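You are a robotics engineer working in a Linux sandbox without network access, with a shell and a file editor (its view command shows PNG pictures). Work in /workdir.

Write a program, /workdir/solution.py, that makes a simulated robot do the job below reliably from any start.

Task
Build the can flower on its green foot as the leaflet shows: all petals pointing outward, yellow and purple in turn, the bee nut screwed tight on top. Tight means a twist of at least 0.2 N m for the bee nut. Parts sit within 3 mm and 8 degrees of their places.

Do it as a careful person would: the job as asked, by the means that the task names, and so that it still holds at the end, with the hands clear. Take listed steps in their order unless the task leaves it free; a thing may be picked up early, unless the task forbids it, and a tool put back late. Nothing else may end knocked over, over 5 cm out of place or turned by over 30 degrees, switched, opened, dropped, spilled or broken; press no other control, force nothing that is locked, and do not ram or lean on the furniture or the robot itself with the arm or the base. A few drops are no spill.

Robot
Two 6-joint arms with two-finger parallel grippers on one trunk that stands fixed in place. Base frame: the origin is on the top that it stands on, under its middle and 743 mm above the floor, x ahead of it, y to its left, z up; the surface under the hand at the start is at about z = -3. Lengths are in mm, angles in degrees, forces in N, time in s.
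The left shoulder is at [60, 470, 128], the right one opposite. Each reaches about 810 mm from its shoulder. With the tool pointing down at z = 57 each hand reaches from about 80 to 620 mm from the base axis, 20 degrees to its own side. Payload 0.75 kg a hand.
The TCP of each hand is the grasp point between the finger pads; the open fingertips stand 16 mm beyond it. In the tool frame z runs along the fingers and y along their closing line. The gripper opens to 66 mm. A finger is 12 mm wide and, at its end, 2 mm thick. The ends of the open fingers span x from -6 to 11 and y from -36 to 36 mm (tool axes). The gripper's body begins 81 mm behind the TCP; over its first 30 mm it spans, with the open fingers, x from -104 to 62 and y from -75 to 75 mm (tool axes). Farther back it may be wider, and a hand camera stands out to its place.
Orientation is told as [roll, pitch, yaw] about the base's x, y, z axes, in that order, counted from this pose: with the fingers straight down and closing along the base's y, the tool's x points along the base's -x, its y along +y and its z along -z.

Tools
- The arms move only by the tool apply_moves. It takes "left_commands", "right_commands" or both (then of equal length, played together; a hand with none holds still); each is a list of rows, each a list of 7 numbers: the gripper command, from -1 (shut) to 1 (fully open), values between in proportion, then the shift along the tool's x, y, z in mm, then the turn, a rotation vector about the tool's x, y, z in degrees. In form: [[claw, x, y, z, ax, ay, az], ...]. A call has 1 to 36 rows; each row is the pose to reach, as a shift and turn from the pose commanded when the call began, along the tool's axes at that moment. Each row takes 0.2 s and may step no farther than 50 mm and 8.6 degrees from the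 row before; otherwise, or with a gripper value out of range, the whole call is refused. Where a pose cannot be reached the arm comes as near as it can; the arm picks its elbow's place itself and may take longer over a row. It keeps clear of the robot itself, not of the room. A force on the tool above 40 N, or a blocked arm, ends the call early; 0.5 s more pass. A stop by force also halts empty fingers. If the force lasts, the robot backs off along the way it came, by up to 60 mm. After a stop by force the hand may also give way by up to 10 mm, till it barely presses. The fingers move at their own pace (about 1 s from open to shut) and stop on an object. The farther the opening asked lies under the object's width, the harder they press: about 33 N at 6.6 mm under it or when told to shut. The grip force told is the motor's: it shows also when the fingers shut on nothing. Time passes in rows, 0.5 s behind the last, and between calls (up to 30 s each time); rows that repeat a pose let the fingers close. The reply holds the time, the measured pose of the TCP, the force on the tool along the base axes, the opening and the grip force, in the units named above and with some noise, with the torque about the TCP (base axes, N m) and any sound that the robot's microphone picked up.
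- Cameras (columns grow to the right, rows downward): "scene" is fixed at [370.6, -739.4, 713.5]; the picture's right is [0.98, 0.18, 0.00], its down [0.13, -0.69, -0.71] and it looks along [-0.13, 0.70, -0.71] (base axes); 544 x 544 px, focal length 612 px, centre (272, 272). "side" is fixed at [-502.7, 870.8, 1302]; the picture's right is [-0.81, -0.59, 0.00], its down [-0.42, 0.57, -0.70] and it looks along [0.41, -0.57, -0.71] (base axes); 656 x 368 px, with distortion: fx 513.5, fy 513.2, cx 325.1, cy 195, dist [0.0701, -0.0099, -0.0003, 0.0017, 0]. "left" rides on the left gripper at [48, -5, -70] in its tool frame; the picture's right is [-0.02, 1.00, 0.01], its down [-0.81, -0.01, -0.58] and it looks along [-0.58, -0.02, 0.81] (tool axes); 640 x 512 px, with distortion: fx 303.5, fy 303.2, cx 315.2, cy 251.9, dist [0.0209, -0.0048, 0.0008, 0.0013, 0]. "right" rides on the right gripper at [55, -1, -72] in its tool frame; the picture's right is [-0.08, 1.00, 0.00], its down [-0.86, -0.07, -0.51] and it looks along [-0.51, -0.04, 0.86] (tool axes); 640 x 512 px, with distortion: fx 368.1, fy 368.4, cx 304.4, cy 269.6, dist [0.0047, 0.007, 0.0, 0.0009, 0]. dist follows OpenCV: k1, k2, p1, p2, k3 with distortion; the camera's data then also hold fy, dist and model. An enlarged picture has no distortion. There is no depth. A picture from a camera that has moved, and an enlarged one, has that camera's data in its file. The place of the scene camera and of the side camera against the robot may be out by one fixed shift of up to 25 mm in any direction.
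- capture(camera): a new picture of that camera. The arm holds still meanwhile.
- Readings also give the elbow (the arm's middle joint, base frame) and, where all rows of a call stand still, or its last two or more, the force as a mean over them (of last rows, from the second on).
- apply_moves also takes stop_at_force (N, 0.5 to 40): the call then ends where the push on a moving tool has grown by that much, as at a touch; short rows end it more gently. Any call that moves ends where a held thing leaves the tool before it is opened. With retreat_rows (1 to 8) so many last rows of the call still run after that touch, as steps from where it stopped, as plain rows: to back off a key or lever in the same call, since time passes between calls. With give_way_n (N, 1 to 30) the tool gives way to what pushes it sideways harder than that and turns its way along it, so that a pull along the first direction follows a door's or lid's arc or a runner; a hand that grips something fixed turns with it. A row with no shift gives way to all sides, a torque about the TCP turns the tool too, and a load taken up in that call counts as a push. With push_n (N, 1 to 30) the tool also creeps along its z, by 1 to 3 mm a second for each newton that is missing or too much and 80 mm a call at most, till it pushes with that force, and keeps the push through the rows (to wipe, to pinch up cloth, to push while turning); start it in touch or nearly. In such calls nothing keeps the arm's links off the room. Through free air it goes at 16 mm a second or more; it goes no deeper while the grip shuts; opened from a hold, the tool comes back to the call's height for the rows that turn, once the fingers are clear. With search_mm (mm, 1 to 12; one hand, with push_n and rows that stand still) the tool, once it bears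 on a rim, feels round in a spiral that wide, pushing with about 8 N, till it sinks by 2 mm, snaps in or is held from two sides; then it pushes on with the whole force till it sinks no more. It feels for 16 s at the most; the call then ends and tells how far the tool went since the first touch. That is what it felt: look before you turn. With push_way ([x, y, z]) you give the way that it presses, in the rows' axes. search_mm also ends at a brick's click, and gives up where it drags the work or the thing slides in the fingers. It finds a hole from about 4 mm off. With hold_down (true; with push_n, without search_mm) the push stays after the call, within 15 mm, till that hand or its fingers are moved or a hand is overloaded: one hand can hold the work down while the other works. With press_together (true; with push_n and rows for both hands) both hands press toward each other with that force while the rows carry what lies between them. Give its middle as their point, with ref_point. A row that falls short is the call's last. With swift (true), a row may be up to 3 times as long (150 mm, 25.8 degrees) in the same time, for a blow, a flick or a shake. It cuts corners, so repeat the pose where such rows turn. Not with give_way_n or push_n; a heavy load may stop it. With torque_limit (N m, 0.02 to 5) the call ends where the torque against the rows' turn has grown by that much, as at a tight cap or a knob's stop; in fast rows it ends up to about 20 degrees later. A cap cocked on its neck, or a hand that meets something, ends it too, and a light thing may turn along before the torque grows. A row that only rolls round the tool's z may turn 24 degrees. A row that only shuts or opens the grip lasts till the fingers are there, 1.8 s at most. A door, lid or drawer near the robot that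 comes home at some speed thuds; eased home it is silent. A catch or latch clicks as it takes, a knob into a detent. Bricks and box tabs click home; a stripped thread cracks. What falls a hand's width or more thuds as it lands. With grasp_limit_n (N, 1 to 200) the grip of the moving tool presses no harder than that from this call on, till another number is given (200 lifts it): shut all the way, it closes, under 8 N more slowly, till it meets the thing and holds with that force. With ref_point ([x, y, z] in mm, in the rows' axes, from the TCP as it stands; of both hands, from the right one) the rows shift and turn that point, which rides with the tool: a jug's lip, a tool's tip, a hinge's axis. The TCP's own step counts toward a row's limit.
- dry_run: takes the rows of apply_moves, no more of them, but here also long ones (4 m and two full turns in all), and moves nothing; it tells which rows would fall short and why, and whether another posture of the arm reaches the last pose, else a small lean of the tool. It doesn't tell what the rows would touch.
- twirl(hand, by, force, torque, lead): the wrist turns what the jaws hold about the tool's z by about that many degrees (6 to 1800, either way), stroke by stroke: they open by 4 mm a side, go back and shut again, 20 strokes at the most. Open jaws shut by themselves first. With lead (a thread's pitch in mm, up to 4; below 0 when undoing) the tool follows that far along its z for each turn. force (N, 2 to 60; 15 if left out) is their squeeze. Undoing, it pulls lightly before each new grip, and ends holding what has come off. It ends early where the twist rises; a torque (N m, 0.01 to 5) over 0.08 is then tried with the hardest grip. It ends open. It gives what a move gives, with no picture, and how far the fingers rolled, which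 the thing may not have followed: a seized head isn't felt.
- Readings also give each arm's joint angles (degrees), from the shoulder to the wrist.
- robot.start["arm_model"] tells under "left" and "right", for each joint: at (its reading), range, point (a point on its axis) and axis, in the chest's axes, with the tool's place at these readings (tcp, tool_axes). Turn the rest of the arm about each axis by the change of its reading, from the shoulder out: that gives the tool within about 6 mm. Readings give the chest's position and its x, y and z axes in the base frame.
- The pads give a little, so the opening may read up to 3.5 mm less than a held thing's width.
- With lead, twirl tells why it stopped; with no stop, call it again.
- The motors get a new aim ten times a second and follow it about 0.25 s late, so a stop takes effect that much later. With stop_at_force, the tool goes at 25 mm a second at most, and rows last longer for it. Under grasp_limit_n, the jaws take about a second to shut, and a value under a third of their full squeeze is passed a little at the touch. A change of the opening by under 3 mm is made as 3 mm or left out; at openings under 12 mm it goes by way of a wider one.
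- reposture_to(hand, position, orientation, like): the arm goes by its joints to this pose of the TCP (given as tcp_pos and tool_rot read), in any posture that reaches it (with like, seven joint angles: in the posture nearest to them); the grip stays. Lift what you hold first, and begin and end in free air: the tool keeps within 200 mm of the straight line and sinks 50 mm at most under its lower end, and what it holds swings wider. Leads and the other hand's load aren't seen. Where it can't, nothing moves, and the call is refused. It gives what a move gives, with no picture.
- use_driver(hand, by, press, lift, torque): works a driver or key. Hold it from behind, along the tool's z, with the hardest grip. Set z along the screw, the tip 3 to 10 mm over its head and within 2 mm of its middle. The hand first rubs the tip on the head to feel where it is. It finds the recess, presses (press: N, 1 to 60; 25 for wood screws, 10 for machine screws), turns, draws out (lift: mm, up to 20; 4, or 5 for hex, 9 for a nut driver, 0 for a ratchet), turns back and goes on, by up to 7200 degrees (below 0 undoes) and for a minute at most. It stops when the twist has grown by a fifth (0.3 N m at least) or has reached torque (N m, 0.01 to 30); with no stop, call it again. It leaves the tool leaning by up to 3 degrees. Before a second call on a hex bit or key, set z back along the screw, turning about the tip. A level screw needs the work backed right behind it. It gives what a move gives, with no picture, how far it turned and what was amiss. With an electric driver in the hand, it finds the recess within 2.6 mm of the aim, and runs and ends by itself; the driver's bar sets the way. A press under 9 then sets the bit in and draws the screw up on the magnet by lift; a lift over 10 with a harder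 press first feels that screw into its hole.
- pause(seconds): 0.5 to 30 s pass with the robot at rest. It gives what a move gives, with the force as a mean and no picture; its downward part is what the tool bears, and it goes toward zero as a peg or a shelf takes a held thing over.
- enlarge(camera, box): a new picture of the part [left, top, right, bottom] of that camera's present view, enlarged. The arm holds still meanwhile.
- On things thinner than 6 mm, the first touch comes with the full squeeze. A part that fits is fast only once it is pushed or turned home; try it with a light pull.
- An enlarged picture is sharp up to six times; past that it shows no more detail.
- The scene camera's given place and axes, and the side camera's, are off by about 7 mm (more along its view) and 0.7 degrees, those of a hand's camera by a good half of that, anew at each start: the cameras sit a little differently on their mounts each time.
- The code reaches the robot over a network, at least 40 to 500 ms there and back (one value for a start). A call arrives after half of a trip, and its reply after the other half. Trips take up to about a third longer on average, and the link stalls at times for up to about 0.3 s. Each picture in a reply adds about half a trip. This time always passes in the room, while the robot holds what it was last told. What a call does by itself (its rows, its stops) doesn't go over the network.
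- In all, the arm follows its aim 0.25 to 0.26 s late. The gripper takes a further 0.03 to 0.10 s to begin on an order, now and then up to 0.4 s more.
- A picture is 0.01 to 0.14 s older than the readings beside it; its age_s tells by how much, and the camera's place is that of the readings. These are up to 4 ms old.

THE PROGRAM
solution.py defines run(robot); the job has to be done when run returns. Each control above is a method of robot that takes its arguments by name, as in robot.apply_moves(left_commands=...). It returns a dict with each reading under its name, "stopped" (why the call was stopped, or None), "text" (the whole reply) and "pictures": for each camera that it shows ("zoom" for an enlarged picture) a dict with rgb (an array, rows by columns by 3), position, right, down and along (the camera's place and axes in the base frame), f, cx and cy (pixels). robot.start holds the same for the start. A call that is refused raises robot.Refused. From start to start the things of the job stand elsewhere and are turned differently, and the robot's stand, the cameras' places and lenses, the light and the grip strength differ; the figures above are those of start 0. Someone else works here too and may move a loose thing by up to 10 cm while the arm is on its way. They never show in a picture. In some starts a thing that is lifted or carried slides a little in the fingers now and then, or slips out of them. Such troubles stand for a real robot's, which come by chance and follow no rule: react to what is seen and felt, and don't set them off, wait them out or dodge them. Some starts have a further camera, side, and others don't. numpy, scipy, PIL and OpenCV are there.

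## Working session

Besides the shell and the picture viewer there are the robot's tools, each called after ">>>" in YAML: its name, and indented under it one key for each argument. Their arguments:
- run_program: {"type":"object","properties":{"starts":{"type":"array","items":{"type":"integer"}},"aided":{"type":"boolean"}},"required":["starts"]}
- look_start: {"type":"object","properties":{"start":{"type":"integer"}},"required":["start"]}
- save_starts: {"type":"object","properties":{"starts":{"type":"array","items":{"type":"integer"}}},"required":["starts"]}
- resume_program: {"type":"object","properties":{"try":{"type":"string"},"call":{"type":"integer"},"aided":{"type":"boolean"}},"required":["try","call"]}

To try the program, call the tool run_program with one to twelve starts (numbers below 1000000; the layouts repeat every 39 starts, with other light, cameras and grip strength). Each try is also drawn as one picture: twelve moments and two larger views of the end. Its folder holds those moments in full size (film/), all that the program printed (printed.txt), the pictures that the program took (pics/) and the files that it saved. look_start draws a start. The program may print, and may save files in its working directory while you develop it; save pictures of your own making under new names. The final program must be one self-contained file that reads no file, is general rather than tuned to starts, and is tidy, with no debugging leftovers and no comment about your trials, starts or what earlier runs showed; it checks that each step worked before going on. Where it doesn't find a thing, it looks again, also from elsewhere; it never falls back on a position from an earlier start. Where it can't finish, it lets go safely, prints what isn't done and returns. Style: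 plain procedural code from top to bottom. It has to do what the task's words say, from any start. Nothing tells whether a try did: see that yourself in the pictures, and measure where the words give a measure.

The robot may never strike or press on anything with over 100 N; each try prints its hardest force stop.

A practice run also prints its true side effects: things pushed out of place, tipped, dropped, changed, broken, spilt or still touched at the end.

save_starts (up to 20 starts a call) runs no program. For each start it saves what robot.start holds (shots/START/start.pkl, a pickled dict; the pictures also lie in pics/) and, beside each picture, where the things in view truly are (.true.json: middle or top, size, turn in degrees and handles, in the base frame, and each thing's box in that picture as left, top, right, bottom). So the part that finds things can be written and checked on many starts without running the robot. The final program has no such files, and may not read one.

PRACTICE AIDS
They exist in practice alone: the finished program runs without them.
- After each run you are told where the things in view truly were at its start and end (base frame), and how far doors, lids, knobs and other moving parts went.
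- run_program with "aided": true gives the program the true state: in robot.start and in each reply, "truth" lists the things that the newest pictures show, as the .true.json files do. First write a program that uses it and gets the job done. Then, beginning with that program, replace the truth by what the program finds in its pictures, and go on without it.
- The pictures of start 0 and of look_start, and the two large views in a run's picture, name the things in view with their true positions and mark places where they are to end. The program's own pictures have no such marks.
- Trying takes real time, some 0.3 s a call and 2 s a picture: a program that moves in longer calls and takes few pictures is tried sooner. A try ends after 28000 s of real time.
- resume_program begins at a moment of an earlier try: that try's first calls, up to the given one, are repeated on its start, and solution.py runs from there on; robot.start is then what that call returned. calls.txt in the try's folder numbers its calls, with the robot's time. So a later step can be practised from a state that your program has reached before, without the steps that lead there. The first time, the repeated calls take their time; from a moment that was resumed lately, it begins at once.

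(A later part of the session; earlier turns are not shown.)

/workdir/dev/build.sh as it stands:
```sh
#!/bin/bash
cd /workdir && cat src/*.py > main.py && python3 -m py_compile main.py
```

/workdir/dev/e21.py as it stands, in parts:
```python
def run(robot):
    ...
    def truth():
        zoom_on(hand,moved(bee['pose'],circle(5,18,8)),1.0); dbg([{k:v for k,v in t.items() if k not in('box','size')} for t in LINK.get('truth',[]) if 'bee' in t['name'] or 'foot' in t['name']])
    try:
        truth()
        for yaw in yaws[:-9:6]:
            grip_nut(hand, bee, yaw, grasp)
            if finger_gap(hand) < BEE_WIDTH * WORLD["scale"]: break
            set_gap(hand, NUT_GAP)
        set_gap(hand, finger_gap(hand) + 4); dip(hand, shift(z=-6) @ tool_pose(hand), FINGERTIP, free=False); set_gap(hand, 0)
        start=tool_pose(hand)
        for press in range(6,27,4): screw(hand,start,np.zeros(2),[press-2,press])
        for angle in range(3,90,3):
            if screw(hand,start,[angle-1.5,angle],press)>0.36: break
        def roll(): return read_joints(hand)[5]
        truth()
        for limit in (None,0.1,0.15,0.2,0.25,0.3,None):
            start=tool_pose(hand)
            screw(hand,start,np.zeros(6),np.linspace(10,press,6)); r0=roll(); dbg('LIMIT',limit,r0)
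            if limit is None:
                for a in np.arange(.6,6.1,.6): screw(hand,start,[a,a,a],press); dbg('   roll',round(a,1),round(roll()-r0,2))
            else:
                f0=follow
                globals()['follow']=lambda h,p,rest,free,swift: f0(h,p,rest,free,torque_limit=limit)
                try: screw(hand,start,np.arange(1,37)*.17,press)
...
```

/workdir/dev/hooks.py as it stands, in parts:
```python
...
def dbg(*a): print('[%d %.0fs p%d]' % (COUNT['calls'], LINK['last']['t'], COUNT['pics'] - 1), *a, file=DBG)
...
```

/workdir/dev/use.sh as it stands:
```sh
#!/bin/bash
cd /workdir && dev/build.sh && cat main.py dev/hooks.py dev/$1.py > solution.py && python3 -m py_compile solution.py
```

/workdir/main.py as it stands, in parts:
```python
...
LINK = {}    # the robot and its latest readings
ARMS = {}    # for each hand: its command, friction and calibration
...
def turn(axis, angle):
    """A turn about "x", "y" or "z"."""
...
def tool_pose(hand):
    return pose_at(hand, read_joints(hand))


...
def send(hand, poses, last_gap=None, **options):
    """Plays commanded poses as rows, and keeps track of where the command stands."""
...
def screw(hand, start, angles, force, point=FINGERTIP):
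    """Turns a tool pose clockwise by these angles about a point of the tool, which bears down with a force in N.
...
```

```bash
cd /workdir && cat src/00_head.py src/85_nut.py src/90_job.py
```

```text
"""Builds the can flower with two arms and their hand cameras.

Lengths are in mm and angles in degrees. Poses are 4 x 4 matrices, in the base frame unless told otherwise.
"""
import itertools

import cv2
import numpy as np
from numpy.linalg import inv, norm
from scipy.optimize import linear_sum_assignment
from scipy.spatial import ConvexHull, cKDTree
from scipy.spatial.transform import Rotation

HANDS = ("left", "right")
UP = np.array([0.0, 0.0, 1.0])

LINK = {}    # the robot and its latest readings
ARMS = {}    # for each hand: its command, friction and calibration
WORLD = {}   # what has been seen on the table
SHAPES = {}  # the models of the parts, at their present size


class Setback(Exception):
    """A step did not work; it may be tried again."""


def attempt(step, *arguments, **options):
    """Takes a step, and tells of a setback in it. Pictures that make no sense count as one."""
    try:
        step(*arguments, **options)
    except (Setback, ValueError, IndexError, cv2.error) as setback:
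        print(f"Setback: {setback}.")


# ---------------------------------------------------------------- geometry

def rot(vector):
    return Rotation.from_rotvec(np.radians(vector)).as_matrix()


def rot_vector(matrix):
    return np.degrees(Rotation.from_matrix(matrix).as_rotvec())


def frame(matrix=None, place=(0, 0, 0)):
    pose = np.eye(4)
    if matrix is not None:
        pose[:3, :3] = matrix
    pose[:3, 3] = place
    return pose


def shift(x=0.0, y=0.0, z=0.0):
    return frame(None, (x, y, z))


def turn(axis, angle):
    """A turn about "x", "y" or "z"."""
    i, j = {"x": (1, 2), "y": (2, 0), "z": (0, 1)}[axis]
    pose = np.eye(4)
    pose[i, i] = pose[j, j] = np.cos(np.radians(angle))
    pose[j, i] = np.sin(np.radians(angle))
    pose[i, j] = -pose[j, i]
    return pose


def nudge(six):
    return frame(rot(six[3:6]), six[:3])


def six_of(pose):
    return np.r_[pose[:3, 3], rot_vector(pose[:3, :3])]


def moved(pose, points):
    return np.asarray(points) @ pose[:3, :3].T + pose[:3, 3]


def unit(vector):
    return vector / (norm(vector, axis=-1, keepdims=True) + 1e-12)


def wrap(angle, period=360.0):
    return (angle + period / 2) % period - period / 2


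def bearing(vector):
    return np.degrees(np.arctan2(vector[1], vector[0]))


def angle_between(a, b):
    return np.degrees(np.arctan2(norm(np.cross(a, b)), np.dot(a, b)))


def aligned(pose, axis):
    """The pose turned the shortest way about its origin till its z runs along the axis."""
    swing = unit(np.cross(pose[:3, 2], axis)) * angle_between(pose[:3, 2], axis)
    return frame(rot(swing) @ pose[:3, :3], pose[:3, 3])


def straight(start, end, step=12.0, swing=6.0):
    """Poses along the straight way from start (left out) to end."""
    way, twist = end[:3, 3] - start[:3, 3], rot_vector(start[:3, :3].T @ end[:3, :3])
    count = max(1, int(np.ceil(max(norm(way) / step, norm(twist) / swing))))
    return [frame(start[:3, :3] @ rot(twist * t), start[:3, 3] + way * t) for t in np.arange(1, count + 1) / count]


# ---------------------------------------------------------------- the bee nut

NUT_HEIGHT, NUT_GAP, BEE_WIDTH, PITCH = 12.0, 36.0, 20.5, 1.0
PRESS = 22.0
# Twists in N m as the wrist reads them. That counts its friction too, so it has to show twice what is asked.
SEATED, TIGHT = 0.12, 0.42


def upright_grasp(height):
    return shift(z=height * WORLD["scale"]) @ grasp_of(0, *LEANS[0])


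def stroke_for(hand, grasp, top):
    """The longest run of yaws, clockwise, through which the hand can turn the nut on a rod with this top."""
    yaws, tree, free = np.arange(0, -720, -10), obstacles(), True
    for rise in (14, -9):
        tools = np.array([shift(*top + UP * rise) @ turn("z", yaw) @ grasp for yaw in yaws])
        joints = joints_for(hand, tools)
        middles, radii = arm_balls(hand, tools, NUT_GAP)
        free &= (joint_room(joints) > 3) & (ball_room(middles, radii, tree, 12.0)[:, radii > 15].min(1) > 4)
    free[1:] &= np.abs(np.diff(joints, axis=0)).max(1) < 30
    return max((run[1:] for run in np.split(yaws, np.flatnonzero(~free))), key=len)


def turning_hands(top, least, height=GRIPS["bee"][1]):
    """The hands that can turn the nut by at least so many tens of degrees in one stroke."""
    return [hand for hand in HANDS if len(stroke_for(hand, upright_grasp(height), top)) >= least]


def nut_can_be_turned(top):
    return bool(turning_hands(top, 19, height=30))


def foot_move():
    """A short, free slide of the foot to where the nut can be turned, if there is one."""
    others = cKDTree(np.vstack([WORLD["fixed"], *map(part_cloud, parts_that_are("loose"))])[:, :2], balanced_tree=False)
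    pose, toward = foot()["pose"], bearing(ARMS[nearer_hand()]["shoulder"] - rod_top())
    least = min(others.query(pose[:2, 3])[0] - 2, 62)
    for distance, aside in itertools.product(range(20, 141, 15), (0, -25, 25, -50, 50)):
        way = circle(distance, 0, 1, toward + aside)[0]
        if others.query(between(pose[:3, 3], pose[:3, 3] + way, 5)[:, :2])[0].min() > least \
                and nut_can_be_turned(rod_top() + way - 10 * unit(way)):
            return plan(dict(foot()), [dict(pose=shift(*way) @ pose, rises=(0.0,), cost=0.0)], regrasp=False)
    return None


def slide_foot(hand, grasp, place):
    """Draws the foot, which is too heavy to lift, over the table by its rod."""
    ARMS[hand]["gap"] = LOOKING_GAP
    look_at_flower(hand, foot()["pose"] @ grasp, foot())
    take_hold(hand, foot(), grasp)
    goal = shift(*(place["pose"] - foot()["pose"])[:2, 3]) @ tool_pose(hand)
    try:
        glide(hand, goal, step=3, free=False)
        glide(hand, shift(*-np.clip(miss_of(hand, goal, FINGERTIP)[:2], -25, 25)) @ goal, step=3, free=False)
    finally:
        let_go(hand, foot(), "built")
    foot()["pose"] = levelled("foot", foot()["pose"])
    look_at_flower(hand, foot()["pose"] @ grasp, foot())


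def screw(hand, start, angles, force, point=FINGERTIP):
    """Turns a tool pose clockwise by these angles about a point of the tool, which bears down with a force in N.

    Tells the twist that this takes at the end.
    """
    axis = shift(*moved(start, point))
    path = joints_for(hand, [axis @ shift(z=-PITCH * angle / 360) @ turn("z", -angle) @ inv(axis) @ start for angle in angles])
    heights = np.array([moved(pose_at(hand, path[0] + step), point)[2] for step in np.eye(7, 6)])
    bearing_down = np.degrees(heights[6] - heights[:6]) / 1000 / STIFFNESS
    follow(hand, path + np.outer(force, bearing_down), rest=0, free=False, swift=True)
    return LINK["last"][hand + "_ft_torque"][2]


def start_nut(hand, bee):
    """Sets the nut on the rod and turns it till it has caught, which a light pull tells."""
    yaws = stroke_for(hand, bee["grasp"], rod_top())
    if len(yaws) < 10:
        raise Setback("there is no room to turn the nut")
    look_at_rod(hand, shift(*rod_top()) @ turn("z", yaws[0]) @ bee["grasp"])
    approach(hand, bee, shift(*rod_top()) @ turn("z", yaws[0]))
    mouth, point = hover(hand, bee, shift(*rod_top()) @ turn("z", yaws[0]), np.zeros(3))
    for depth in (1.5, 3.5):
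        dip(hand, shift(z=-depth) @ mouth, point, free=False)
    start, angles = tool_pose(hand), yaws[0] - yaws
    screw(hand, start, angles, 2.0, point)
    if dip(hand, shift(z=4) @ tool_pose(hand), point, free=False) > -2.6 or miss_of(hand, mouth, point)[2] > 2:
        screw(hand, start, angles[::-2], 0.0, point)
        glide(hand, shift(z=14) @ tool_pose(hand), step=5)
        raise Setback("the nut has not caught")
    bee.update(state="built", level=len(stacked()), pose=aligned(tool_pose(hand) @ inv(bee.pop("grasp")), UP))
    bee["rise"], ARMS[hand]["load"] = (bee["pose"] - foot()["pose"])[2, 3] - seat_height(bee["level"]), None
    set_gap(hand, NUT_GAP)
    glide(hand, shift(z=30) @ tool_pose(hand), rest=0)


def look_at_nut(hand, bee):
    """Measures where the nut is on the rod, and so where the flower stands."""
    seen = look_at(hand, bee, 6.0) and bee["pose"][2, 2] > 0.999
    if seen:
        bee["rise"] = (bee["pose"] - foot()["pose"])[2, 3] - seat_height(bee["level"])
        follow_anchor(bee)
    return seen


def grip_nut(hand, bee, yaw, grasp):
    """Shuts the fingers, which stand open round the nut, on it."""
    goal = shift(*bee["pose"][:3, 3]) @ turn("z", yaw) @ grasp
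    glide(hand, goal, step=4)
    settle(hand, goal, FINGERTIP, 0.7)
    if abs(miss_of(hand, goal, FINGERTIP)[2]) > 1.5:
        dip(hand, goal, FINGERTIP)
    set_gap(hand, 0)


def run_nut_down(hand, bee, yaws, grasp):
    """Turns the nut by its rim, stroke by stroke, till it meets the domed bead."""
    for _ in range(3600 // (yaws[0] - yaws[-1])):
        grip_nut(hand, bee, yaws[0], grasp)
        start, angles = tool_pose(hand), yaws[0] - yaws[1::2]
        for piece in np.array_split(angles, 1 if bee["rise"] > 3 else len(angles) // 3):
            seated = screw(hand, start, piece, 0.5) > SEATED
            if seated:
                break
        set_gap(hand, NUT_GAP)
        screw(hand, start, np.linspace(piece[-1], 0, piece[-1] // 20 + 2), 0.0)
        if not look_at_nut(hand, bee):
            raise Setback("the nut is not seen")
        if seated and bee["rise"] < 3.5:
            return


def tighten(hand, bee, yaws):
    """Twists the nut home by its bee. The fingertips bear on its top, which keeps the foot from turning along."""
    grasp = upright_grasp(NUT_HEIGHT + 3)
    for yaw in yaws[:-9:6]:
        grip_nut(hand, bee, yaw, grasp)
        if finger_gap(hand) < BEE_WIDTH * WORLD["scale"]:
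            set_gap(hand, finger_gap(hand) + 4)
            dip(hand, shift(z=-6) @ tool_pose(hand), FINGERTIP, free=False)
            set_gap(hand, 0)
            start, press = tool_pose(hand), PRESS % 4
            while press < PRESS and LINK["last"][hand + "_ft_force"][2] < PRESS + 4:
                press += 4
                screw(hand, start, np.zeros(2), [press - 2, press])
            for angle in range(6, 91, 6):
                bee["twist"] = max(bee["twist"], screw(hand, start, [angle - 3, angle], press))
                if bee["twist"] >= TIGHT or finger_gap(hand) > BEE_WIDTH * WORLD["scale"] + 1:
                    break
            return
        set_gap(hand, NUT_GAP)


def screw_nut(bee):
    """Screws the nut, which has caught, down and tight."""
    grasp = upright_grasp(GRIPS["bee"][1])
    hand = max(HANDS, key=lambda hand: len(stroke_for(hand, grasp, rod_top())) - norm(tool_pose(hand)[:3, 3] - rod_top()) / 80)
    yaws = stroke_for(hand, grasp, rod_top())
    if len(yaws) < 10:
        raise Setback("there is no room to turn the nut")
    ARMS[hand]["gap"] = NUT_GAP
    travel(hand, joints_for(hand, shift(*bee["pose"][:3, 3] + 30 * UP) @ turn("z", yaws[0]) @ grasp))
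    if not look_at_nut(hand, bee):
        look_at_flower(hand, tool_pose(hand), anchor())
        if not go_and_look(hand, tool_pose(hand), bee) or bee["pose"][2, 2] < 0.999:
            lose(bee)
        raise Setback("the nut is not seen well")
    settle(hand, shift(*bee["pose"][:3, 3] + 30 * UP) @ turn("z", yaws[0]) @ grasp, FINGERTIP, 1.5)
    try:
        run_nut_down(hand, bee, yaws, grasp)
        tighten(hand, bee, yaws)
    finally:
        set_gap(hand, NUT_GAP)
        glide(hand, shift(z=35) @ tool_pose(hand), step=7)
    look_at_nut(hand, bee)




# ---------------------------------------------------------------- the job

ORDER = ["foot"] + STACK[:4] + 6 * ["large petal"] + STACK[4:6] + 6 * ["small petal"] + STACK[6:]
PATIENCE = 40


def kinds_due():
    """The kinds of the parts that the flower still lacks, in the leaflet's order."""
    due = list(ORDER)
    for part in parts_that_are("built"):
        if part["kind"] in due:
            due.remove(part["kind"])
    return due


def goals_for(part):
    return slot_goals(part) if "petal" in part["kind"] else rod_goals(len(stacked()))


def is_awkward(part):
    """Whether this is a petal that does not lie upright, or is not held by its knob."""
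    if "petal" in part["kind"] and part["state"] == "held":
        return by_blade(part["grasp"]) or moved(part["grasp"], FINGERTIP)[2] < 0
    return "petal" in part["kind"] and part["pose"][2, 2] < 0.6


def in_the_way(part):
    """Whether the flower will spread over this part, or hem it in, before its turn comes."""
    kind, pose = part["kind"], part["pose"]
    if kind == kinds_due()[0] or part["removals"] > 1 or norm((pose - foot()["pose"])[:2, 3]) > 220:
        return False
    level = max(level + ("petal" in kind) for level, ring in enumerate(STACK) if kind in (ring, PETAL_OF.get(ring)))
    flower = flower_to_come(level)
    if cKDTree(np.vstack(flower)[:, :2], balanced_tree=False).query(part_cloud(part)[::5, :2])[0].min() < 8:
        return True
    grasps, own = grasps_for(kind)
    return start_costs(part, grasps, own, flower).min() > start_costs(part, grasps, own).min() + 2.5


def free_of_flower(part):
    return obstacles(part, [circle(radius, 0, 90) + foot()["pose"][:3, 3] - 30 * UP for radius in (50, 80, 110)])


def next_move():
    """The part to deal with now, and its next move. Parts in the way go first, then those that lie awkwardly."""
    kind = kinds_due()[0]
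    if not parts_that_are("held") and kind in ("leaves", "large disc"):
        for part in filter(in_the_way, parts_that_are("loose")):
            move = plan(part, table_places(part, free_of_flower(part)), regrasp=False)
            if move:
                return part, move
    if not parts_that_are("held") and len(stacked()) < 3 and not nut_can_be_turned(rod_top()):
        move = foot_move()
        if move:
            return foot(), move
    if not parts_that_are("held") and "petal" in kind:
        share_out_slots(parts_that_are("loose", kind=kind))
    parts = parts_that_are("held") or sorted(parts_that_are("loose", kind=kind), key=lambda part: (
        len(part["failed"]) // 3, not is_awkward(part), norm((part["pose"] - foot()["pose"])[:2, 3]) / 200 - part["effort"]))
    for part in parts:
        move = plan(part, goals_for(part) + (meeting_places(part) if is_awkward(part) else []))
        if move:
            return part, move
        part["setbacks"] += 3
    for near in parts_that_are("loose") if not parts_that_are("held") else ():
        if near["kind"] != kind and near["removals"] < 2 and norm(middle_of(near) - middle_of(parts[0])) < 90:
            move = plan(near, table_places(near, free_of_flower(near)), regrasp=False)
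            if move:
                return near, move
    if parts[0]["state"] == "loose" and parts[0]["setbacks"] > 14:
        lose(parts[0])
    raise Setback(f"there is no way to get a {kind} to its place")


def carry_out(part, move):
    """Makes one move with a part. If that fails, moves like it become dearer."""
    hand, place = move["hand"], move["place"]
    part["failed"].append((hand, (part if part["state"] == "loose" else place)["pose"] @ move["grasp"]))
    part["setbacks"] = part["setbacks"] + 1 if part["state"] == "held" else 0
    if part["state"] == "loose":
        pick(hand, part, move["grasp"])
    elif part["kind"] == "foot":
        slide_foot(hand, move["grasp"], place)
    elif "taker" in place:
        hand_over(hand, part, place)
    elif "slot" in place:
        plant(hand, part, place)
    elif "level" in place and part["kind"] == "bee":
        start_nut(hand, part)
    elif "level" in place:
        thread(hand, part, place)
    else:
        put_down(hand, part, place)
    part["failed"].pop()


def note_slip(hand):
    """Books that a part has left the fingers. Right over its place, it may have dropped into it."""
    part = ARMS[hand]["load"]
    tool, pose = let_go(hand, part, "lost"), part["pose"]
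    for place in goals_for(part) if part["kind"] == kinds_due()[0] else ():
        if norm((place["pose"] - pose)[:2, 3]) < 6 and angle_between(place["pose"][:3, 0], pose[:3, 0]) < 7.5:
            part.update(state="built", pose=place["pose"], slot=place.get("slot"), level=place.get("level"))
            return confirm(hand, part, tool)
    raise Setback(f"the {part['kind']} has slipped out of the fingers")


def unchecked_petals():
    """The petals of the highest disc that have not been seen in place since the last part was added."""
    count = len(parts_that_are("built"))
    return [petal for petal in parts_that_are("built", kind=PETAL_OF.get(anchor()["kind"], "none")) if petal["checked"] < count]


def take_step():
    """Does the next thing that is to be done."""
    kind = (kinds_due() + [None])[0]
    for hand in HANDS:
        part = ARMS[hand]["load"]
        if part and has_slipped(hand):
            return note_slip(hand)
        if part and (part["kind"] != kind or part["setbacks"] > 3):
            part["removals"] += 1
            return set_aside(hand, free_of_flower(part))
    if not kind and stacked()[-1]["twist"] < TIGHT:
        return screw_nut(stacked()[-1])
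    if kind in ("spacer", "small disc", "dome", None) and unchecked_petals():
        return inspect(unchecked_petals())
    for sort in wanted() if not parts_that_are("held") else ():
        if sort not in WORLD["sought"] or sort[0] == kind and not parts_that_are("loose", kind=kind):
            return search(sort)
    if kind == "foot":
        part = parts_that_are("loose", kind=kind)[0]
        return part.update(state="built", pose=levelled(kind, part["pose"]))
    return carry_out(*next_move())


def work_left():
    """What is still to be done, in words."""
    if kinds_due():
        return kinds_due() + ["tightening the nut"]
    return ["tightening the nut"] * (stacked()[-1]["twist"] < TIGHT) or ["the last check"] * bool(unchecked_petals())


def build_flower():
    least, idle = len(work_left()), 0
    while work_left() and idle < PATIENCE:
        attempt(take_step)
        least, idle = min(least, len(work_left())), idle + 1 if len(work_left()) >= least else 0


def clear_hands():
    """Lays down what is still held, and parks the hands."""
    for hand in 3 * HANDS:
        if ARMS[hand]["load"]:
            attempt(set_aside, hand, free_of_flower(ARMS[hand]["load"]))
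    for hand in HANDS:
        attempt(travel, hand, PARKED)


def run(robot):
    begin(robot)
    survey()
    build_flower()
    clear_hands()
    if work_left():
        print(f"Not done: {', '.join(work_left())}.")
    else:
        print(f"The flower is built; the wrist read {stacked()[-1]['twist']} N m at the nut.")
```

```bash
cd /workdir && cat src/10_arm.py
```

```text
# ---------------------------------------------------------------- the arms

JOINTS = [0, 1, 3, 4, 5, 6]
UPPER_ARM, FOREARM, HAND_LENGTH = np.array([59.55, 0.0, 300.0]), 300.0, 199.75
LOWEST = np.array([-165.0, -95.0, 26.0, -165.0, 14.0, -170.0])
HIGHEST = np.array([165.0, 66.0, 162.0, 165.0, 121.0, 170.0])
FULL_GAP = 66.0

# The joints stick and slip. For each: its shortest step, and the scatter of its stops.
LEAST_STEP = np.array([0.20, 0.25, 0.40, 0.30, 0.30, 0.30])
SCATTER = np.array([0.07, 0.10, 0.16, 0.11, 0.12, 0.13])
# By how much the joints' sag and friction differ from posture to posture.
WANDER = np.array([0.05, 0.15, 0.15, 0.10, 0.10, 0.10, 0.03, 0.10, 0.08, 0.05, 0.05, 0.05])
STIFFNESS = np.array([0.65, 3.9, 3.4, 1.15, 0.55, 0.15])  # N m for each degree
SHOULDER = np.eye(6)[1]


def set_up_arms(robot):
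    LINK.update(robot=robot, last=robot.start)
    for hand in HANDS:
        model = robot.start["arm_model"][hand]
        side = np.sign(model["axis"][0][2])
        ARMS[hand] = dict(
            shoulder=np.add(model["point"][1], np.round(robot.start["chest position"])),
            signs=np.array([side, 1, 1, side, 1, side]), offsets=np.zeros(6), gap=FULL_GAP, load=None,
            friction=np.zeros(12), shake=0.0, casts=[], finger_score=0.0)
        forget_command(hand)
        mount = inv(read_pose(hand)) @ camera_frame(robot.start["pictures"][hand])
        ARMS[hand].update(told_mount=mount, sighted_mount=mount, mount=mount, lens=lens_of(robot.start["pictures"][hand]))


def forget_command(hand):
    """Takes the commanded pose, which the robot does not tell, to lie somewhere near the one that is read."""
    ARMS[hand].update(command=read_pose(hand), doubt=np.diag(np.r_[5, 5, 7, 0.6, 0.6, 0.4, WANDER] ** 2))


def read_pose(hand):
    turned = Rotation.from_euler("xyz", LINK["last"][hand + "_tool_rot"], degrees=True).as_matrix()
    return frame(turned, LINK["last"][hand + "_tcp_pos"]) @ turn("y", 180)


def camera_frame(picture):
    axes = np.array([picture["right"], picture["down"], picture["along"]]).T
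    return frame(Rotation.from_matrix(axes).as_matrix(), picture["position"])


def lens_of(picture):
    return dict(focal=picture["f"], centre=np.array([picture["cx"], picture["cy"]]) - 0.5,
                size=np.array(np.shape(picture["rgb"])[1::-1]))


def other(hand):
    return HANDS[1 - HANDS.index(hand)]


def forward(hand, joints):
    q = joints * ARMS[hand]["signs"]
    elbow = shift(*ARMS[hand]["shoulder"]) @ turn("z", q[0]) @ turn("y", q[1]) @ shift(*UPPER_ARM)
    wrist = elbow @ turn("y", q[2]) @ shift(z=FOREARM) @ turn("z", q[3]) @ turn("y", q[4])
    return wrist @ turn("z", q[5]) @ shift(z=HAND_LENGTH)


def inverse(hand, poses):
    """The joint angles, elbow up, for one pose or for a stack of them."""
    poses = np.asarray(poses)
    x, y, z = np.moveaxis(poses[..., :3, 3] - HAND_LENGTH * poses[..., :3, 2] - ARMS[hand]["shoulder"], -1, 0)
    upper, crook = norm(UPPER_ARM), np.arctan2(UPPER_ARM[0], UPPER_ARM[2])
    bend = np.arccos(np.clip((x * x + y * y + z * z - upper ** 2 - FOREARM ** 2) / (2 * upper * FOREARM), -1, 1))
    waist = np.arctan2(y, x)
    lean = np.arctan2(np.hypot(x, y), z) - np.arctan2(FOREARM * np.sin(bend), upper + FOREARM * np.cos(bend))
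    forearm = Rotation.from_euler("ZY", np.stack([waist, lean + bend], -1)).as_matrix()
    rest = np.swapaxes(forearm, -1, -2) @ poses[..., :3, :3]
    joints = [waist, lean - crook, bend + crook, np.arctan2(rest[..., 1, 2], rest[..., 0, 2]),
              np.arccos(np.clip(rest[..., 2, 2], -1, 1)), np.arctan2(rest[..., 2, 1], -rest[..., 2, 0])]
    return np.degrees(np.stack(joints, -1)) * ARMS[hand]["signs"]


def joints_for(hand, poses):
    """The joint readings at which the tool truly has these poses."""
    return wrap(inverse(hand, poses) - ARMS[hand]["offsets"])


def pose_at(hand, joints):
    return forward(hand, joints + ARMS[hand]["offsets"])


def joint_room(joints):
    return np.minimum(joints - LOWEST, HIGHEST - joints).min(-1)


def jacobian(hand, joints):
    back = inv(forward(hand, joints))
    return np.stack([six_of(back @ forward(hand, joints + step)) * 100 for step in np.eye(6) / 100], 1)


def read_joints(hand):
    """The joint readings, made finer by the reading of the tool's pose."""
    joints = np.array(LINK["last"][hand + "_joint angles"])[JOINTS]
    slope = jacobian(hand, joints)
    rest = six_of(inv(forward(hand, joints)) @ read_pose(hand))
    return joints + np.linalg.solve(slope.T @ slope + np.eye(6), slope.T @ rest)


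def tool_pose(hand):
    return pose_at(hand, read_joints(hand))


def finger_gap(hand):
    return LINK["last"][hand + "_finger_gap"]


def coming_gap(hand):
    """The opening that the fingers have, or take with the next move."""
    return finger_gap(hand) if ARMS[hand]["load"] else ARMS[hand]["gap"]


def call(name, **arguments):
    try:
        reply = getattr(LINK["robot"], name)(**arguments)
    except LINK["robot"].Refused as refusal:
        raise Setback(f"{name} was refused: {refusal}") from None
    if "left_tcp_pos" in reply:
        LINK["last"] = reply
    return reply


def send(hand, poses, last_gap=None, **options):
    """Plays commanded poses as rows, and keeps track of where the command stands."""
    arm = ARMS[hand]
    gaps = [arm["gap"]] * (len(poses) - 1) + [arm["gap"] if last_gap is None else last_gap]
    for first in range(0, len(poses), 36):
        batch, back = list(zip(poses, gaps))[first:first + 36], inv(arm["command"])
        rows = [np.r_[2 * gap / FULL_GAP - 1, six_of(back @ pose)].tolist() for pose, gap in batch]
        reply = call("apply_moves", **{hand + "_commands": rows}, **options)
        arm["command"], arm["gap"] = batch[-1]
        if reply["stopped"] or "out of reach" in reply["text"]:
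            forget_command(hand)
            raise Setback(reply["stopped"] or "the arm fell short")


def order_for(hand, joints, way):
    """What to command for the joints to stop at these readings, each sliding the given way or left slack."""
    lean, crook, twist, bend = np.radians(joints[1:5])
    load = 0.15 * np.cos(lean) + 0.75 * np.sin(lean) + np.sin(lean + crook) * (0.45 + 0.15 * np.cos(bend)) \
        + 0.15 * np.cos(lean + crook) * np.sin(bend) * np.cos(twist)
    sag, drag = ARMS[hand]["friction"].reshape(2, 6) + [[0, 1.17 * load, 0.45, 0, 0, 0],
                                                        [0.1, 0.2 + 0.67 * abs(load), 0.4, 0.18, 0.2, 0.16]]
    return joints - sag + drag * way


def follow(hand, path, rest=1, free=True, **options):
    """Leads the joints along a path. The move is free if it is to touch nothing at its end."""
    arm, start = ARMS[hand], read_joints(hand)
    kept = np.r_[np.ones(6), np.full(12, np.exp(-norm(path[-1] - start) / 150 - 0.01))]
    arm["friction"] = arm["friction"] * kept[6:]
    arm["doubt"] = arm["doubt"] * np.outer(kept, kept) + np.diag(np.r_[np.zeros(6), WANDER] ** 2 * (1 - kept ** 2))
    reach, swing = (140.0, 24.0) if options.get("swift") else (48.0, 8.3)
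    stretch, poses, shake = np.zeros(6), [arm["command"]], arm["shake"]
    for joints, step in zip(path, np.diff([start, *path], axis=0)):
        stretch = np.where(step * stretch < 0, 0, stretch) + step
        pose = forward(hand, order_for(hand, joints, np.clip(stretch / 0.1, -1, 1)))
        shake = 0.6 * shake + 0.025 * norm((pose - poses[-1])[:3, 3])
        poses += straight(poses[-1], pose, reach, swing)
    arm["shake"] = shake
    send(hand, poses[1:] + poses[-1:] * rest, **options)
    if free and rest:
        slide = read_joints(hand) - path[-1] + stretch
        learn_friction(hand, np.where(np.abs(stretch) >= LEAST_STEP, np.sign(stretch), np.sign(slide) * (np.abs(slide) > 0.2)))


def learn_friction(hand, way):
    """Learns from where the sliding joints stopped how the command truly stands, and how they sag and drag."""
    arm, joints = ARMS[hand], read_joints(hand)
    orders = inverse(hand, [nudge(step) @ arm["command"] for step in np.eye(7, 6) / 100])
    slopes = np.c_[100 * wrap(orders[:6] - orders[6]).T, np.eye(6), -np.diag(way)] * np.abs(way)[:, None]
    miss = wrap(order_for(hand, joints, way) - orders[6]) * np.abs(way)
    shaking = np.diag(np.r_[np.full(3, 0.7 + arm["shake"]), np.zeros(15)] ** 2)
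    expected = slopes @ (arm["doubt"] + shaking) @ slopes.T + np.diag(SCATTER ** 2)
    gain = arm["doubt"] @ slopes.T @ inv(expected)
    change = gain @ miss / max(1.0, np.sqrt(miss @ inv(expected) @ miss) / 6)
    arm.update(command=nudge(change[:6]) @ arm["command"], friction=arm["friction"] + change[6:],
               doubt=arm["doubt"] - gain @ expected @ gain.T)


def glide(hand, goal, step=12.0, rest=1, free=True):
    """Moves the tool in a straight line."""
    path = joints_for(hand, straight(tool_pose(hand), goal, step))
    if joint_room(path).min() < -3 or np.abs(np.diff([read_joints(hand), *path], axis=0)).max() > 45:
        raise Setback("the way is out of reach")
    follow(hand, path, rest, free)


def step_joints(hand, change, free=True):
    """Moves some joints and leaves the others stuck. Too short a step takes a run-up."""
    start = read_joints(hand)
    run_up = start - 1.3 * LEAST_STEP * np.sign(change) * (np.abs(change) < LEAST_STEP)
    count = int(np.clip(np.abs(start + change - run_up).max() / 0.45, 1, 5))
    path = [run_up] * (2 if np.any(run_up != start) else 0)
    follow(hand, path + list(np.linspace(run_up, start + change, count + 1)[1:]), free=free)


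def sinking_way(hand, joints, point):
    """How a point that rides with the tool moves for one degree of the shoulder."""
    return moved(pose_at(hand, joints + SHOULDER / 2), point) - moved(pose_at(hand, joints - SHOULDER / 2), point)


def poised(hand, goal, point, rise):
    """The tool pose from which the shoulder alone lowers a point by so much to where the goal puts it."""
    joints = joints_for(hand, goal)
    return pose_at(hand, joints + SHOULDER * rise / sinking_way(hand, joints, point)[2])


def miss_of(hand, goal, point):
    """How far a point that rides with the tool lies from where the goal puts it."""
    return moved(tool_pose(hand), point) - moved(goal, point)


def aiming_errors(hand, joints, goal, point, across):
    """The errors across the shoulder's way, in height and in turn, as shares of what will do."""
    pose, way = pose_at(hand, joints), sinking_way(hand, joints, point)
    miss = moved(pose, point) - moved(goal, point)
    return np.r_[(miss - way * miss[2] / way[2])[:2] / across, miss[2] / 2.2, six_of(inv(goal) @ pose)[3:] / 2.0]


def settle(hand, goal, point, across):
    """Brings a point that rides with the tool to where the goal puts it, by as few joints as will do."""
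    subsets = [np.array(subset) for subset in itertools.product((0, 1), repeat=6) if any(subset)]
    for number in itertools.count():
        joints = read_joints(hand)
        errors = aiming_errors(hand, joints, goal, point, across)
        if max(norm(errors[:2]), abs(errors[2]), norm(errors[3:])) < 1 + 0.2 * max(number - 4, 0):
            return
        if number > 10:
            raise Setback("the arm does not settle")
        slopes = np.stack([aiming_errors(hand, joints + step, goal, point, across) - errors for step in np.eye(6) / 10], 1) * 10
        changes = [-np.linalg.solve(slopes.T @ slopes * np.outer(subset, subset) + 0.01 * np.eye(6), errors @ slopes * subset)
                   for subset in subsets]
        costs = [norm(errors + slopes @ change) ** 2 + norm(slopes * SCATTER * subset) ** 2
                 + 0.25 * np.sum(subset * (np.abs(change) < LEAST_STEP)) for subset, change in zip(subsets, changes)]
        step_joints(hand, changes[np.argmin(costs)] * subsets[np.argmin(costs)])


def dip(hand, goal, point, free=True):
    """Lowers a point that rides with the tool to the goal's height by the shoulder. Tells how far it stays short."""
    rate = sinking_way(hand, read_joints(hand), point)[2]
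    step_joints(hand, SHOULDER * -miss_of(hand, goal, point)[2] / rate, free)
    return miss_of(hand, goal, point)[2]


def set_gap(hand, gap):
    """Moves the fingers, with all joints left slack in the middles of their dead bands."""
    arm = ARMS[hand]
    slack = straight(arm["command"], forward(hand, order_for(hand, read_joints(hand), 0)), 48.0, 8.3)
    send(hand, slack + slack[-1:], last_gap=gap)


def swing_path(hand, start, end):
    """A straight way in joint space, in steps of one row."""
    poses = [forward(hand, start + (end - start) * t) for t in np.linspace(0, 1, 7)]
    steps = np.array([six_of(inv(a) @ b) for a, b in zip(poses, poses[1:])])
    count = int(6 * max(norm(steps[:, :3], axis=1).max() / 45, norm(steps[:, 3:], axis=1).max() / 16)) + 1
    return [start + (end - start) * t for t in np.arange(1, count + 1) / count]
```

```bash
cd /workdir && sed -i 's/range(6,27,4)/range(6,19,4)/' dev/e21.py && dev/use.sh e21 && cat dev/hooks.py | head -80
```

```text
# ======== development hooks
import pickle, time, os, sys
np.set_printoptions(precision=2, suppress=True, linewidth=200)
LOG = []; COUNT = dict(calls=0, pics=0); T0 = time.time(); DBG = open('dbg.txt', 'w', buffering=1)
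def dbg(*a): print('[%d %.0fs p%d]' % (COUNT['calls'], LINK['last']['t'], COUNT['pics'] - 1), *a, file=DBG)
_call = call
def _strip(r):
    d = {a: b for a, b in r.items() if a != 'pictures'}
    if r.get('pictures'): d['pictures'] = {c: {a: b for a, b in p.items() if a != 'rgb'} for c, p in r['pictures'].items()}
    return d
def call(name, **k):
    if not LOG: LOG.append(('start', None, _strip(LINK['robot'].start), {}))
    COUNT['calls'] += 1; r = _call(name, **k); d = _strip(r)
    if r.get('pictures'):
        COUNT['pics'] += 1; d['npic'] = COUNT['pics']; d['q'] = {h: read_joints(h) for h in HANDS}
    if 'truth' in r: LINK['truth'] = r['truth']
    if r.get('stopped'): dbg('STOPPED', name, r['stopped'])
    for line in r.get('text', '').split('\n'):
        if 'sound' in line or 'heard' in line: dbg('SOUND', line)
    LOG.append((name, k, d, {h: ARMS[h]['command'] for h in HANDS}))
    return r
def note(*a): NOTES.append((COUNT['pics'] - 1, pickle.dumps(a)))
NOTES = []
def save_log(): pickle.dump(LOG, open('log.pkl', 'wb')); pickle.dump(NOTES, open('notes.pkl', 'wb'))
def snap(light=False):
    W = dict(WORLD)
    if light: W.update(fixed=None, parts=[dict(p, sightings=[{'hand': s['hand']} for s in p['sightings']]) for p in W['parts']], sightings=[{k: s[k] for k in ('hand', 'joints')} for s in W['sightings']], clutter=None)
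    return W, ARMS
def checkpoint(): pickle.dump(snap(), open('state_%d.pkl' % COUNT['calls'], 'wb'))
_parts_in = parts_in
def parts_in(picture, outline, thorough=False):
    t = time.process_time(); r = _parts_in(picture, outline, thorough); note('parts_in', outline, thorough, r, snap(True))
    if WORLD['surveyed'] and r: dbg('    parts_in', outline.mean(0).round(), round(spread(outline)), [(s['kind'], s['colour'], '%.2f' % s['score']) for s in r], round(time.process_time() - t, 1))
    return r
def desc(m):
    if not m: return 'NONE'
    g=m['grasp']; return '%.1f %s az %.0f lean %.0f steps %d'%(m['cost'],m['hand'][0],wrap(bearing(g[:3,1])-90),np.degrees(np.arctan2(g[2,0],-g[2,2])),m['steps'])
def _wrap(name, after):
    f = globals()[name]
    def g(*a, **k):
        ctx = after(*a, **k); next(ctx)
        try: r = f(*a, **k)
        except Setback as e:
            try: ctx.send(e)
            except StopIteration: pass
            raise
        try: ctx.send(r)
        except StopIteration: pass
        return r
    globals()[name] = g
FITS = []
def _bf(*a, **k):
    r = yield
    FITS.append(r)
_wrap('best_fit', _bf)
def _fits(): return [('%.2f/%.2f' % (s['score'], s['shown']) if s else None) for s in FITS]
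def _idx(part): return [p is part for p in WORLD['parts']].index(True)
def _la(hand, part, *a, **k):
    FITS.clear(); b = part['pose']; before = pickle.dumps(snap(True)); r = yield
    dbg('  look_at', part['kind'], r, _fits(), (part['pose'] - b)[:3, 3].round(1), six_of(inv(b) @ part['pose'])[3:].round(1)); note('look_at', hand, _idx(part), list(FITS), pickle.loads(before))
_wrap('look_at', _la)
def _lh(hand, *a, **k):
    FITS.clear(); part = ARMS[hand]['load']; b = inv(part['grasp']); before = pickle.dumps(snap(True)); r = yield
    n = inv(part['grasp']); dbg('  in_hand', r, _fits(), 'gap', finger_gap(hand), (n - b)[:3, 3].round(1), rot_vector(n[:3, :3] @ b[:3, :3].T).round(1)); note('in_hand', hand, _idx(part), list(FITS), pickle.loads(before))
_wrap('look_in_hand', _lh)
def _co(part, move):
    if part['state'] == 'loose': checkpoint(); save_log()
    dbg('MOVE', part['kind'], part['colour'], part['state'], part['pose'][:3, 3].round(), 'tilt %.0f' % angle_between(part['pose'][:3, 2], UP), desc(move), move['place'].get('slot', move['place']['pose'][:3, 3].round() if 'taker' in move['place'] else '')); r = yield
    pass
_wrap('carry_out', _co)
def _di(hand, goal, point, free=True):
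    m = miss_of(hand, goal, point); r = yield
    dbg('    dip', '' if free else 'push', round(m[2], 1), miss_of(hand, goal, point).round(1))
_wrap('dip', _di)
def _se(hand, goal, point, across, *a, **k):
    c = COUNT['calls']; m = miss_of(hand, goal, point); r = yield
    dbg('    settle', r or across, COUNT['calls'] - c, m.round(1), miss_of(hand, goal, point).round(1) if COUNT['calls'] > c else '')
_wrap('settle', _se)
def _gl(hand, goal, step=12.0, rest=1, free=True, **k):
```

>>> resume_program:
  try: "041_start28"
  call: 933
  aided: true

```text
start 28: the program ran to its end; ended at 1157 s after 57 calls; force stops 0; side effects: cf nut is still touched; picture: runs/043_start28/film.png
truly, at the start (base frame, mm): flower foot middle [340.0, 56.0, 68.0], turned -96.0 degrees; long stem bead middle [432.0, 51.0, 4.0], turned 111.0 degrees; pair of leaves middle [381.0, -76.0, -1.0], turned -80.0 degrees; long stem bead middle [307.0, 149.0, 4.0], turned -136.0 degrees; large slotted disc middle [188.0, -117.0, 4.0], turned 24.0 degrees; spacer bead middle [248.0, 369.0, 0.0], turned -162.0 degrees; small slotted disc middle [454.0, 167.0, 4.0], turned 118.0 degrees; domed bead middle [306.0, -48.0, -1.0], turned 91.0 degrees; large petal middle [441.0, -35.0, -5.0], turned -98.0 degrees; large petal middle [315.0, -112.0, -5.0], turned -132.0 degrees; large petal middle [390.0, -317.0, -5.0], turned -78.0 degrees; large petal middle [572.0, -223.0, -5.0], turned -84.0 degrees; large petal middle [309.0, -229.0, 3.0], turned 151.0 degrees; large petal middle [475.0, -257.0, 3.0], turned -9.0 degrees; small petal middle [165.0, 267.0, 4.0], turned 172.0 degrees; small petal middle [240.0, 55.0, 4.0], turned 44.0 degrees
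truly, at the end (base frame, mm): flower foot middle [340.0, 56.0, 68.0], turned -97.0 degrees; long stem bead middle [340.0, 56.0, 22.0], turned 111.0 degrees; pair of leaves middle [340.0, 56.0, 38.0], turned -151.0 degrees; large slotted disc middle [340.0, 56.0, 76.0], turned 26.0 degrees; small slotted disc middle [340.0, 55.0, 111.0], turned 114.0 degrees; domed bead middle [340.0, 55.0, 128.0], turned 87.0 degrees; large petal middle [286.0, 29.0, 79.0], turned -153.0 degrees; large petal middle [395.0, 82.0, 79.0], turned 26.0 degrees; large petal middle [345.0, 116.0, 79.0], turned 86.0 degrees; large petal middle [336.0, -5.0, 79.0], turned -95.0 degrees; large petal middle [391.0, 22.0, 79.0], turned -33.0 degrees; large petal middle [290.0, 90.0, 79.0], turned 146.0 degrees; small petal middle [367.0, 93.0, 112.0], turned 55.0 degrees; small petal middle [322.0, 98.0, 112.0], turned 113.0 degrees; small petal middle [386.0, 51.0, 112.0], turned -5.0 degrees; small petal middle [359.0, 14.0, 112.0], turned -65.0 degrees
```

```bash
cd /workdir && cut -c1-330 runs/043_start28/dbg.txt
```

```text
[1 1090s p0] [{'name': 'flower foot', 'centre': [340.0, 56.0, 68.0], 'yaw': -97.0, 'tilt': 0, 'foot_top_z': [-7.0, 143.0]}]
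[4 1094s p0]     settle 0.7 2 [ 1.   0.6 -0.5] [ 0.3  0.1 -1. ]
[7 1098s p0]     dip push 6.0 [-0.2  0.1  3.6]
[9 1100s p0]     screw 0 T -0.11 [-0.   0.1 -0.1] Fz 14.1 gap 19.2 rise 1.5
[10 1102s p0]     screw 0 T -0.11 [ 0.   0.1 -0.2] Fz 21.4 gap 19.2 rise 1.5
[11 1102s p0]     screw 0 T -0.09 [-0.1  0.1 -0.2] Fz 17.7 gap 19.2 rise 1.5
[12 1104s p0]     screw 0 T -0.08 [-0.1  0.2 -0.2] Fz 26.3 gap 19.2 rise 1.5
[13 1104s p0]     screw 3 T -0.01 [-0.4  0.6 -0.3] Fz 22.3 gap 18.9 rise 1.5
[14 1105s p0]     screw 6 T -0.03 [-0.6  1.1 -0.3] Fz 22.2 gap 18.4 rise 1.5
[15 1106s p0]     screw 9 T -0.05 [-0.7  1.3 -0.2] Fz 19.7 gap 18.1 rise 1.5
[16 1108s p0]     screw 12 T 0.08 [-0.8  1.2 -0.2] Fz 23.2 gap 17.8 rise 1.5
[17 1108s p0]     screw 15 T 0.18 [-0.8  1.2 -0.2] Fz 23.0 gap 17.6 rise 1.5
[18 1109s p0]     screw 18 T 0.25 [-0.8  1.2 -0.2] Fz 22.5 gap 17.6 rise 1.5
[19 1110s p0]     screw 21 T 0.23 [-0.7  1.3 -0.1] Fz 22.7 gap 17.6 rise 1.5
[20 1111s p0]     screw 24 T 0.27 [-0.8  1.3 -0.1] Fz 22.4 gap 17.6 rise 1.5
[21 1112s p0]     screw 27 T 0.29 [-0.8  1.2 -0.1] Fz 21.0 gap 17.6 rise 1.5
[22 1113s p0]     screw 30 T 0.33 [-0.8  1.2 -0.1] Fz 21.6 gap 17.6 rise 1.5
[23 1114s p0]     screw 33 T 0.39 [-0.9  1.2 -0.1] Fz 18.9 gap 17.6 rise 1.5
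[24 1114s p1] [{'name': 'flower foot', 'centre': [340.0, 56.0, 68.0], 'yaw': -97.0, 'tilt': 0, 'foot_top_z': [-7.0, 143.0]}]
[25 1116s p1]     screw 0 T 0.01 [ 0.  -0.  -0.1] Fz 27.0 gap 17.6 rise 1.5
[25 1116s p1] LIMIT None 132.10751824805132
[26 1117s p1]     screw 1 T 0.07 [ 0.  -0.  -0.1] Fz 29.4 gap 17.6 rise 1.5
[26 1117s p1]    roll 0.6 0.01
[27 1119s p1]     screw 1 T 0.2 [ 0.  -0.  -0.1] Fz 25.1 gap 17.6 rise 1.5
[27 1119s p1]    roll 1.2 -0.1
[28 1120s p1]     screw 2 T 0.24 [-0.  -0.  -0.1] Fz 22.9 gap 17.6 rise 1.5
[28 1120s p1]    roll 1.8 -0.3
[29 1121s p1]     screw 2 T 0.33 [-0.   0.1 -0.1] Fz 24.4 gap 17.6 rise 1.5
[29 1121s p1]    roll 2.4 -0.6
[30 1122s p1]     screw 3 T 0.32 [-0.   0.1 -0.1] Fz 22.1 gap 17.6 rise 1.5
[30 1122s p1]    roll 3.0 -0.9
[31 1123s p1]     screw 4 T 0.44 [-0.1  0.1 -0.1] Fz 23.0 gap 17.6 rise 1.5
[31 1123s p1]    roll 3.6 -1.25
[32 1124s p1]     screw 4 T 0.44 [-0.1  0.1  0. ] Fz 23.5 gap 17.6 rise 1.5
[32 1124s p1]    roll 4.2 -1.65
[33 1126s p1]     screw 5 T 0.44 [-0.1  0.1  0. ] Fz 22.0 gap 17.6 rise 1.5
[33 1126s p1]    roll 4.8 -2.45
[34 1127s p1]     screw 5 T 0.35 [-0.1  0.1  0. ] Fz 20.2 gap 17.6 rise 1.5
[34 1127s p1]    roll 5.4 -2.8
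[35 1128s p1]     screw 6 T 0.4 [-0.2  0.2  0. ] Fz 19.9 gap 17.6 rise 1.5
[35 1128s p1]    roll 6.0 -3.5
[36 1130s p1]     screw 0 T 0.01 [-0.  -0.1 -0.1] Fz 28.6 gap 17.6 rise 1.5
[36 1130s p1] LIMIT 0.1 128.4562357029005
[37 1131s p1] STOPPED apply_moves stopped in row 4 (left hand): the torque grew by the amount asked; the commanded pose is now the measured one
[37 1131s p1]     screw 6 T stopped in row 4 (left hand): the torque grew by the amount asked; the commanded pose is now the measured one [ 0.2 -0.3 -0.2] Fz 2.9 gap 17.6 rise 1.5
[37 1131s p1] : [[1.0, 0.0, 0.0001], [0.0, 1.0, 0.0], [-0.0001, 0.0, 1.0]]
stopped in row 4 (left hand): the torque grew by the amount asked; the commanded pose is now the measured one [-0.19, 0.01, -0.01]
[37 1131s p1]    roll -0.05
[38 1133s p1]     screw 0 T 0.02 [-0.1  0.1  0. ] Fz 19.4 gap 17.6 rise 1.5
[38 1133s p1] LIMIT 0.15 128.42500390341775
[39 1134s p1] STOPPED apply_moves stopped in row 4 (left hand): the torque grew by the amount asked; the commanded pose is now the measured one
[39 1134s p1]     screw 6 T stopped in row 4 (left hand): the torque grew by the amount asked; the commanded pose is now the measured one [ 0.1 -0.1  0.1] Fz 2.8 gap 17.6 rise 1.5
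[39 1134s p1] : [[1.0, 0.0, 0.0001], [0.0, 1.0, 0.0], [-0.0001, 0.0, 1.0]]
stopped in row 4 (left hand): the torque grew by the amount asked; the commanded pose is now the measured one [-0.21, 0.0, 0.01]
[39 1134s p1]    roll -0.01
[40 1136s p1]     screw 0 T -0.02 [-0.1  0.2 -0.1] Fz 22.8 gap 17.6 rise 1.5
[40 1136s p1] LIMIT 0.2 128.3779977280237
[41 1137s p1] STOPPED apply_moves stopped in row 4 (left hand): the torque grew by the amount asked; the commanded pose is now the measured one
[41 1137s p1]     screw 6 T stopped in row 4 (left hand): the torque grew by the amount asked; the commanded pose is now the measured one [-0.1  0.1 -0.1] Fz 3.9 gap 17.6 rise 1.5
[41 1137s p1] : [[1.0, 0.0, 0.0001], [0.0, 1.0, 0.0], [-0.0001, 0.0, 1.0]]
stopped in row 4 (left hand): the torque grew by the amount asked; the commanded pose is now the measured one [-0.17, 0.02, 0.01]
[41 1137s p1]    roll -0.05
[42 1139s p1]     screw 0 T 0.04 [-0.   0.1  0. ] Fz 17.0 gap 17.6 rise 1.5
[42 1139s p1] LIMIT 0.25 128.29071018673304
[43 1140s p1] STOPPED apply_moves stopped in row 4 (left hand): the torque grew by the amount asked; the commanded pose is now the measured one
[43 1140s p1]     screw 6 T stopped in row 4 (left hand): the torque grew by the amount asked; the commanded pose is now the measured one [ 0.1 -0.1  0.1] Fz 2.6 gap 17.6 rise 1.5
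[43 1140s p1] : [[1.0, 0.0, 0.0001], [0.0, 1.0, 0.0], [-0.0001, 0.0, 1.0]]
stopped in row 4 (left hand): the torque grew by the amount asked; the commanded pose is now the measured one [-0.26, 0.02, -0.04]
[43 1140s p1]    roll -0.06
[44 1142s p1]     screw 0 T 0.01 [-0.2  0.3 -0.1] Fz 19.1 gap 17.6 rise 1.5
[44 1142s p1] LIMIT 0.3 128.2427677053571
[45 1144s p1] STOPPED apply_moves stopped in row 4 (left hand): the torque grew by the amount asked; the commanded pose is now the measured one
[45 1144s p1]     screw 6 T stopped in row 4 (left hand): the torque grew by the amount asked; the commanded pose is now the measured one [-0.2  0.2 -0.1] Fz 2.2 gap 17.6 rise 1.5
[45 1144s p1] : [[1.0, 0.0, 0.0001], [0.0, 1.0, 0.0], [-0.0001, 0.0, 1.0]]
stopped in row 4 (left hand): the torque grew by the amount asked; the commanded pose is now the measured one [-0.32, 0.14, 0.03]
[45 1144s p1]    roll -0.0
[46 1145s p1]     screw 0 T 0.02 [0.  0.1 0. ] Fz 16.9 gap 17.6 rise 1.5
[46 1145s p1] LIMIT None 128.19897114782188
[47 1146s p1]     screw 1 T 0.09 [0.  0.1 0. ] Fz 18.7 gap 17.6 rise 1.5
[47 1146s p1]    roll 0.6 -0.01
[48 1148s p1]     screw 1 T 0.14 [0.  0.1 0. ] Fz 17.1 gap 17.6 rise 1.5
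[48 1148s p1]    roll 1.2 -0.11
[49 1149s p1]     screw 2 T 0.24 [0.  0.2 0. ] Fz 17.0 gap 17.6 rise 1.5
[49 1149s p1]    roll 1.8 -0.26
[50 1150s p1]     screw 2 T 0.33 [0.  0.2 0. ] Fz 16.9 gap 17.6 rise 1.5
[50 1150s p1]    roll 2.4 -0.51
[51 1151s p1]     screw 3 T 0.41 [-0.   0.2  0. ] Fz 17.6 gap 17.6 rise 1.5
[51 1151s p1]    roll 3.0 -0.91
[52 1152s p1]     screw 4 T 0.4 [-0.   0.2  0. ] Fz 16.7 gap 17.6 rise 1.5
[52 1152s p1]    roll 3.6 -1.31
[53 1154s p1]     screw 4 T 0.4 [-0.1  0.2  0. ] Fz 15.7 gap 17.6 rise 1.5
[53 1154s p1]    roll 4.2 -1.86
[54 1155s p1]     screw 5 T 0.44 [-0.1  0.2  0. ] Fz 15.4 gap 17.6 rise 1.5
[54 1155s p1]    roll 4.8 -2.41
[55 1156s p1]     screw 5 T 0.4 [-0.1  0.2  0. ] Fz 16.0 gap 17.3 rise 1.5
[55 1156s p1]    roll 5.4 -2.91
[56 1157s p1]     screw 6 T 0.44 [-0.1  0.2  0. ] Fz 16.0 gap 17.3 rise 1.5
[56 1157s p1]    roll 6.0 -3.41
[57 1157s p2] [{'name': 'flower foot', 'centre': [340.0, 56.0, 68.0], 'yaw': -97.0, 'tilt': 0, 'foot_top_z': [-7.0, 143.0]}]
```

```bash
cd /workdir && python3 - <<'E'
s=open('dev/e21.py').read()
a=s.index("        for limit in"); b=s.index("        truth()\n    finally")
s=s[:a]+'''        for limit in (0.05,0.1,0.15,0.2,0.25,0.3,0.35):
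            start=tool_pose(hand)
            screw(hand,start,np.zeros(6),np.linspace(10,press,6)); r0=roll(); c=ARMS[hand]['command']
            try: send(hand,[c@turn('z',a) for a in np.arange(1,37)*.15],torque_limit=limit)
            except Setback as e: pass
            dbg('LIMIT',limit,'roll',round(roll()-r0,2), LINK['last'][hand+'_ft_torque'])
'''+s[b:]
open('dev/e21.py','w').write(s)
E
dev/use.sh e21
```

```text
(no output)
```

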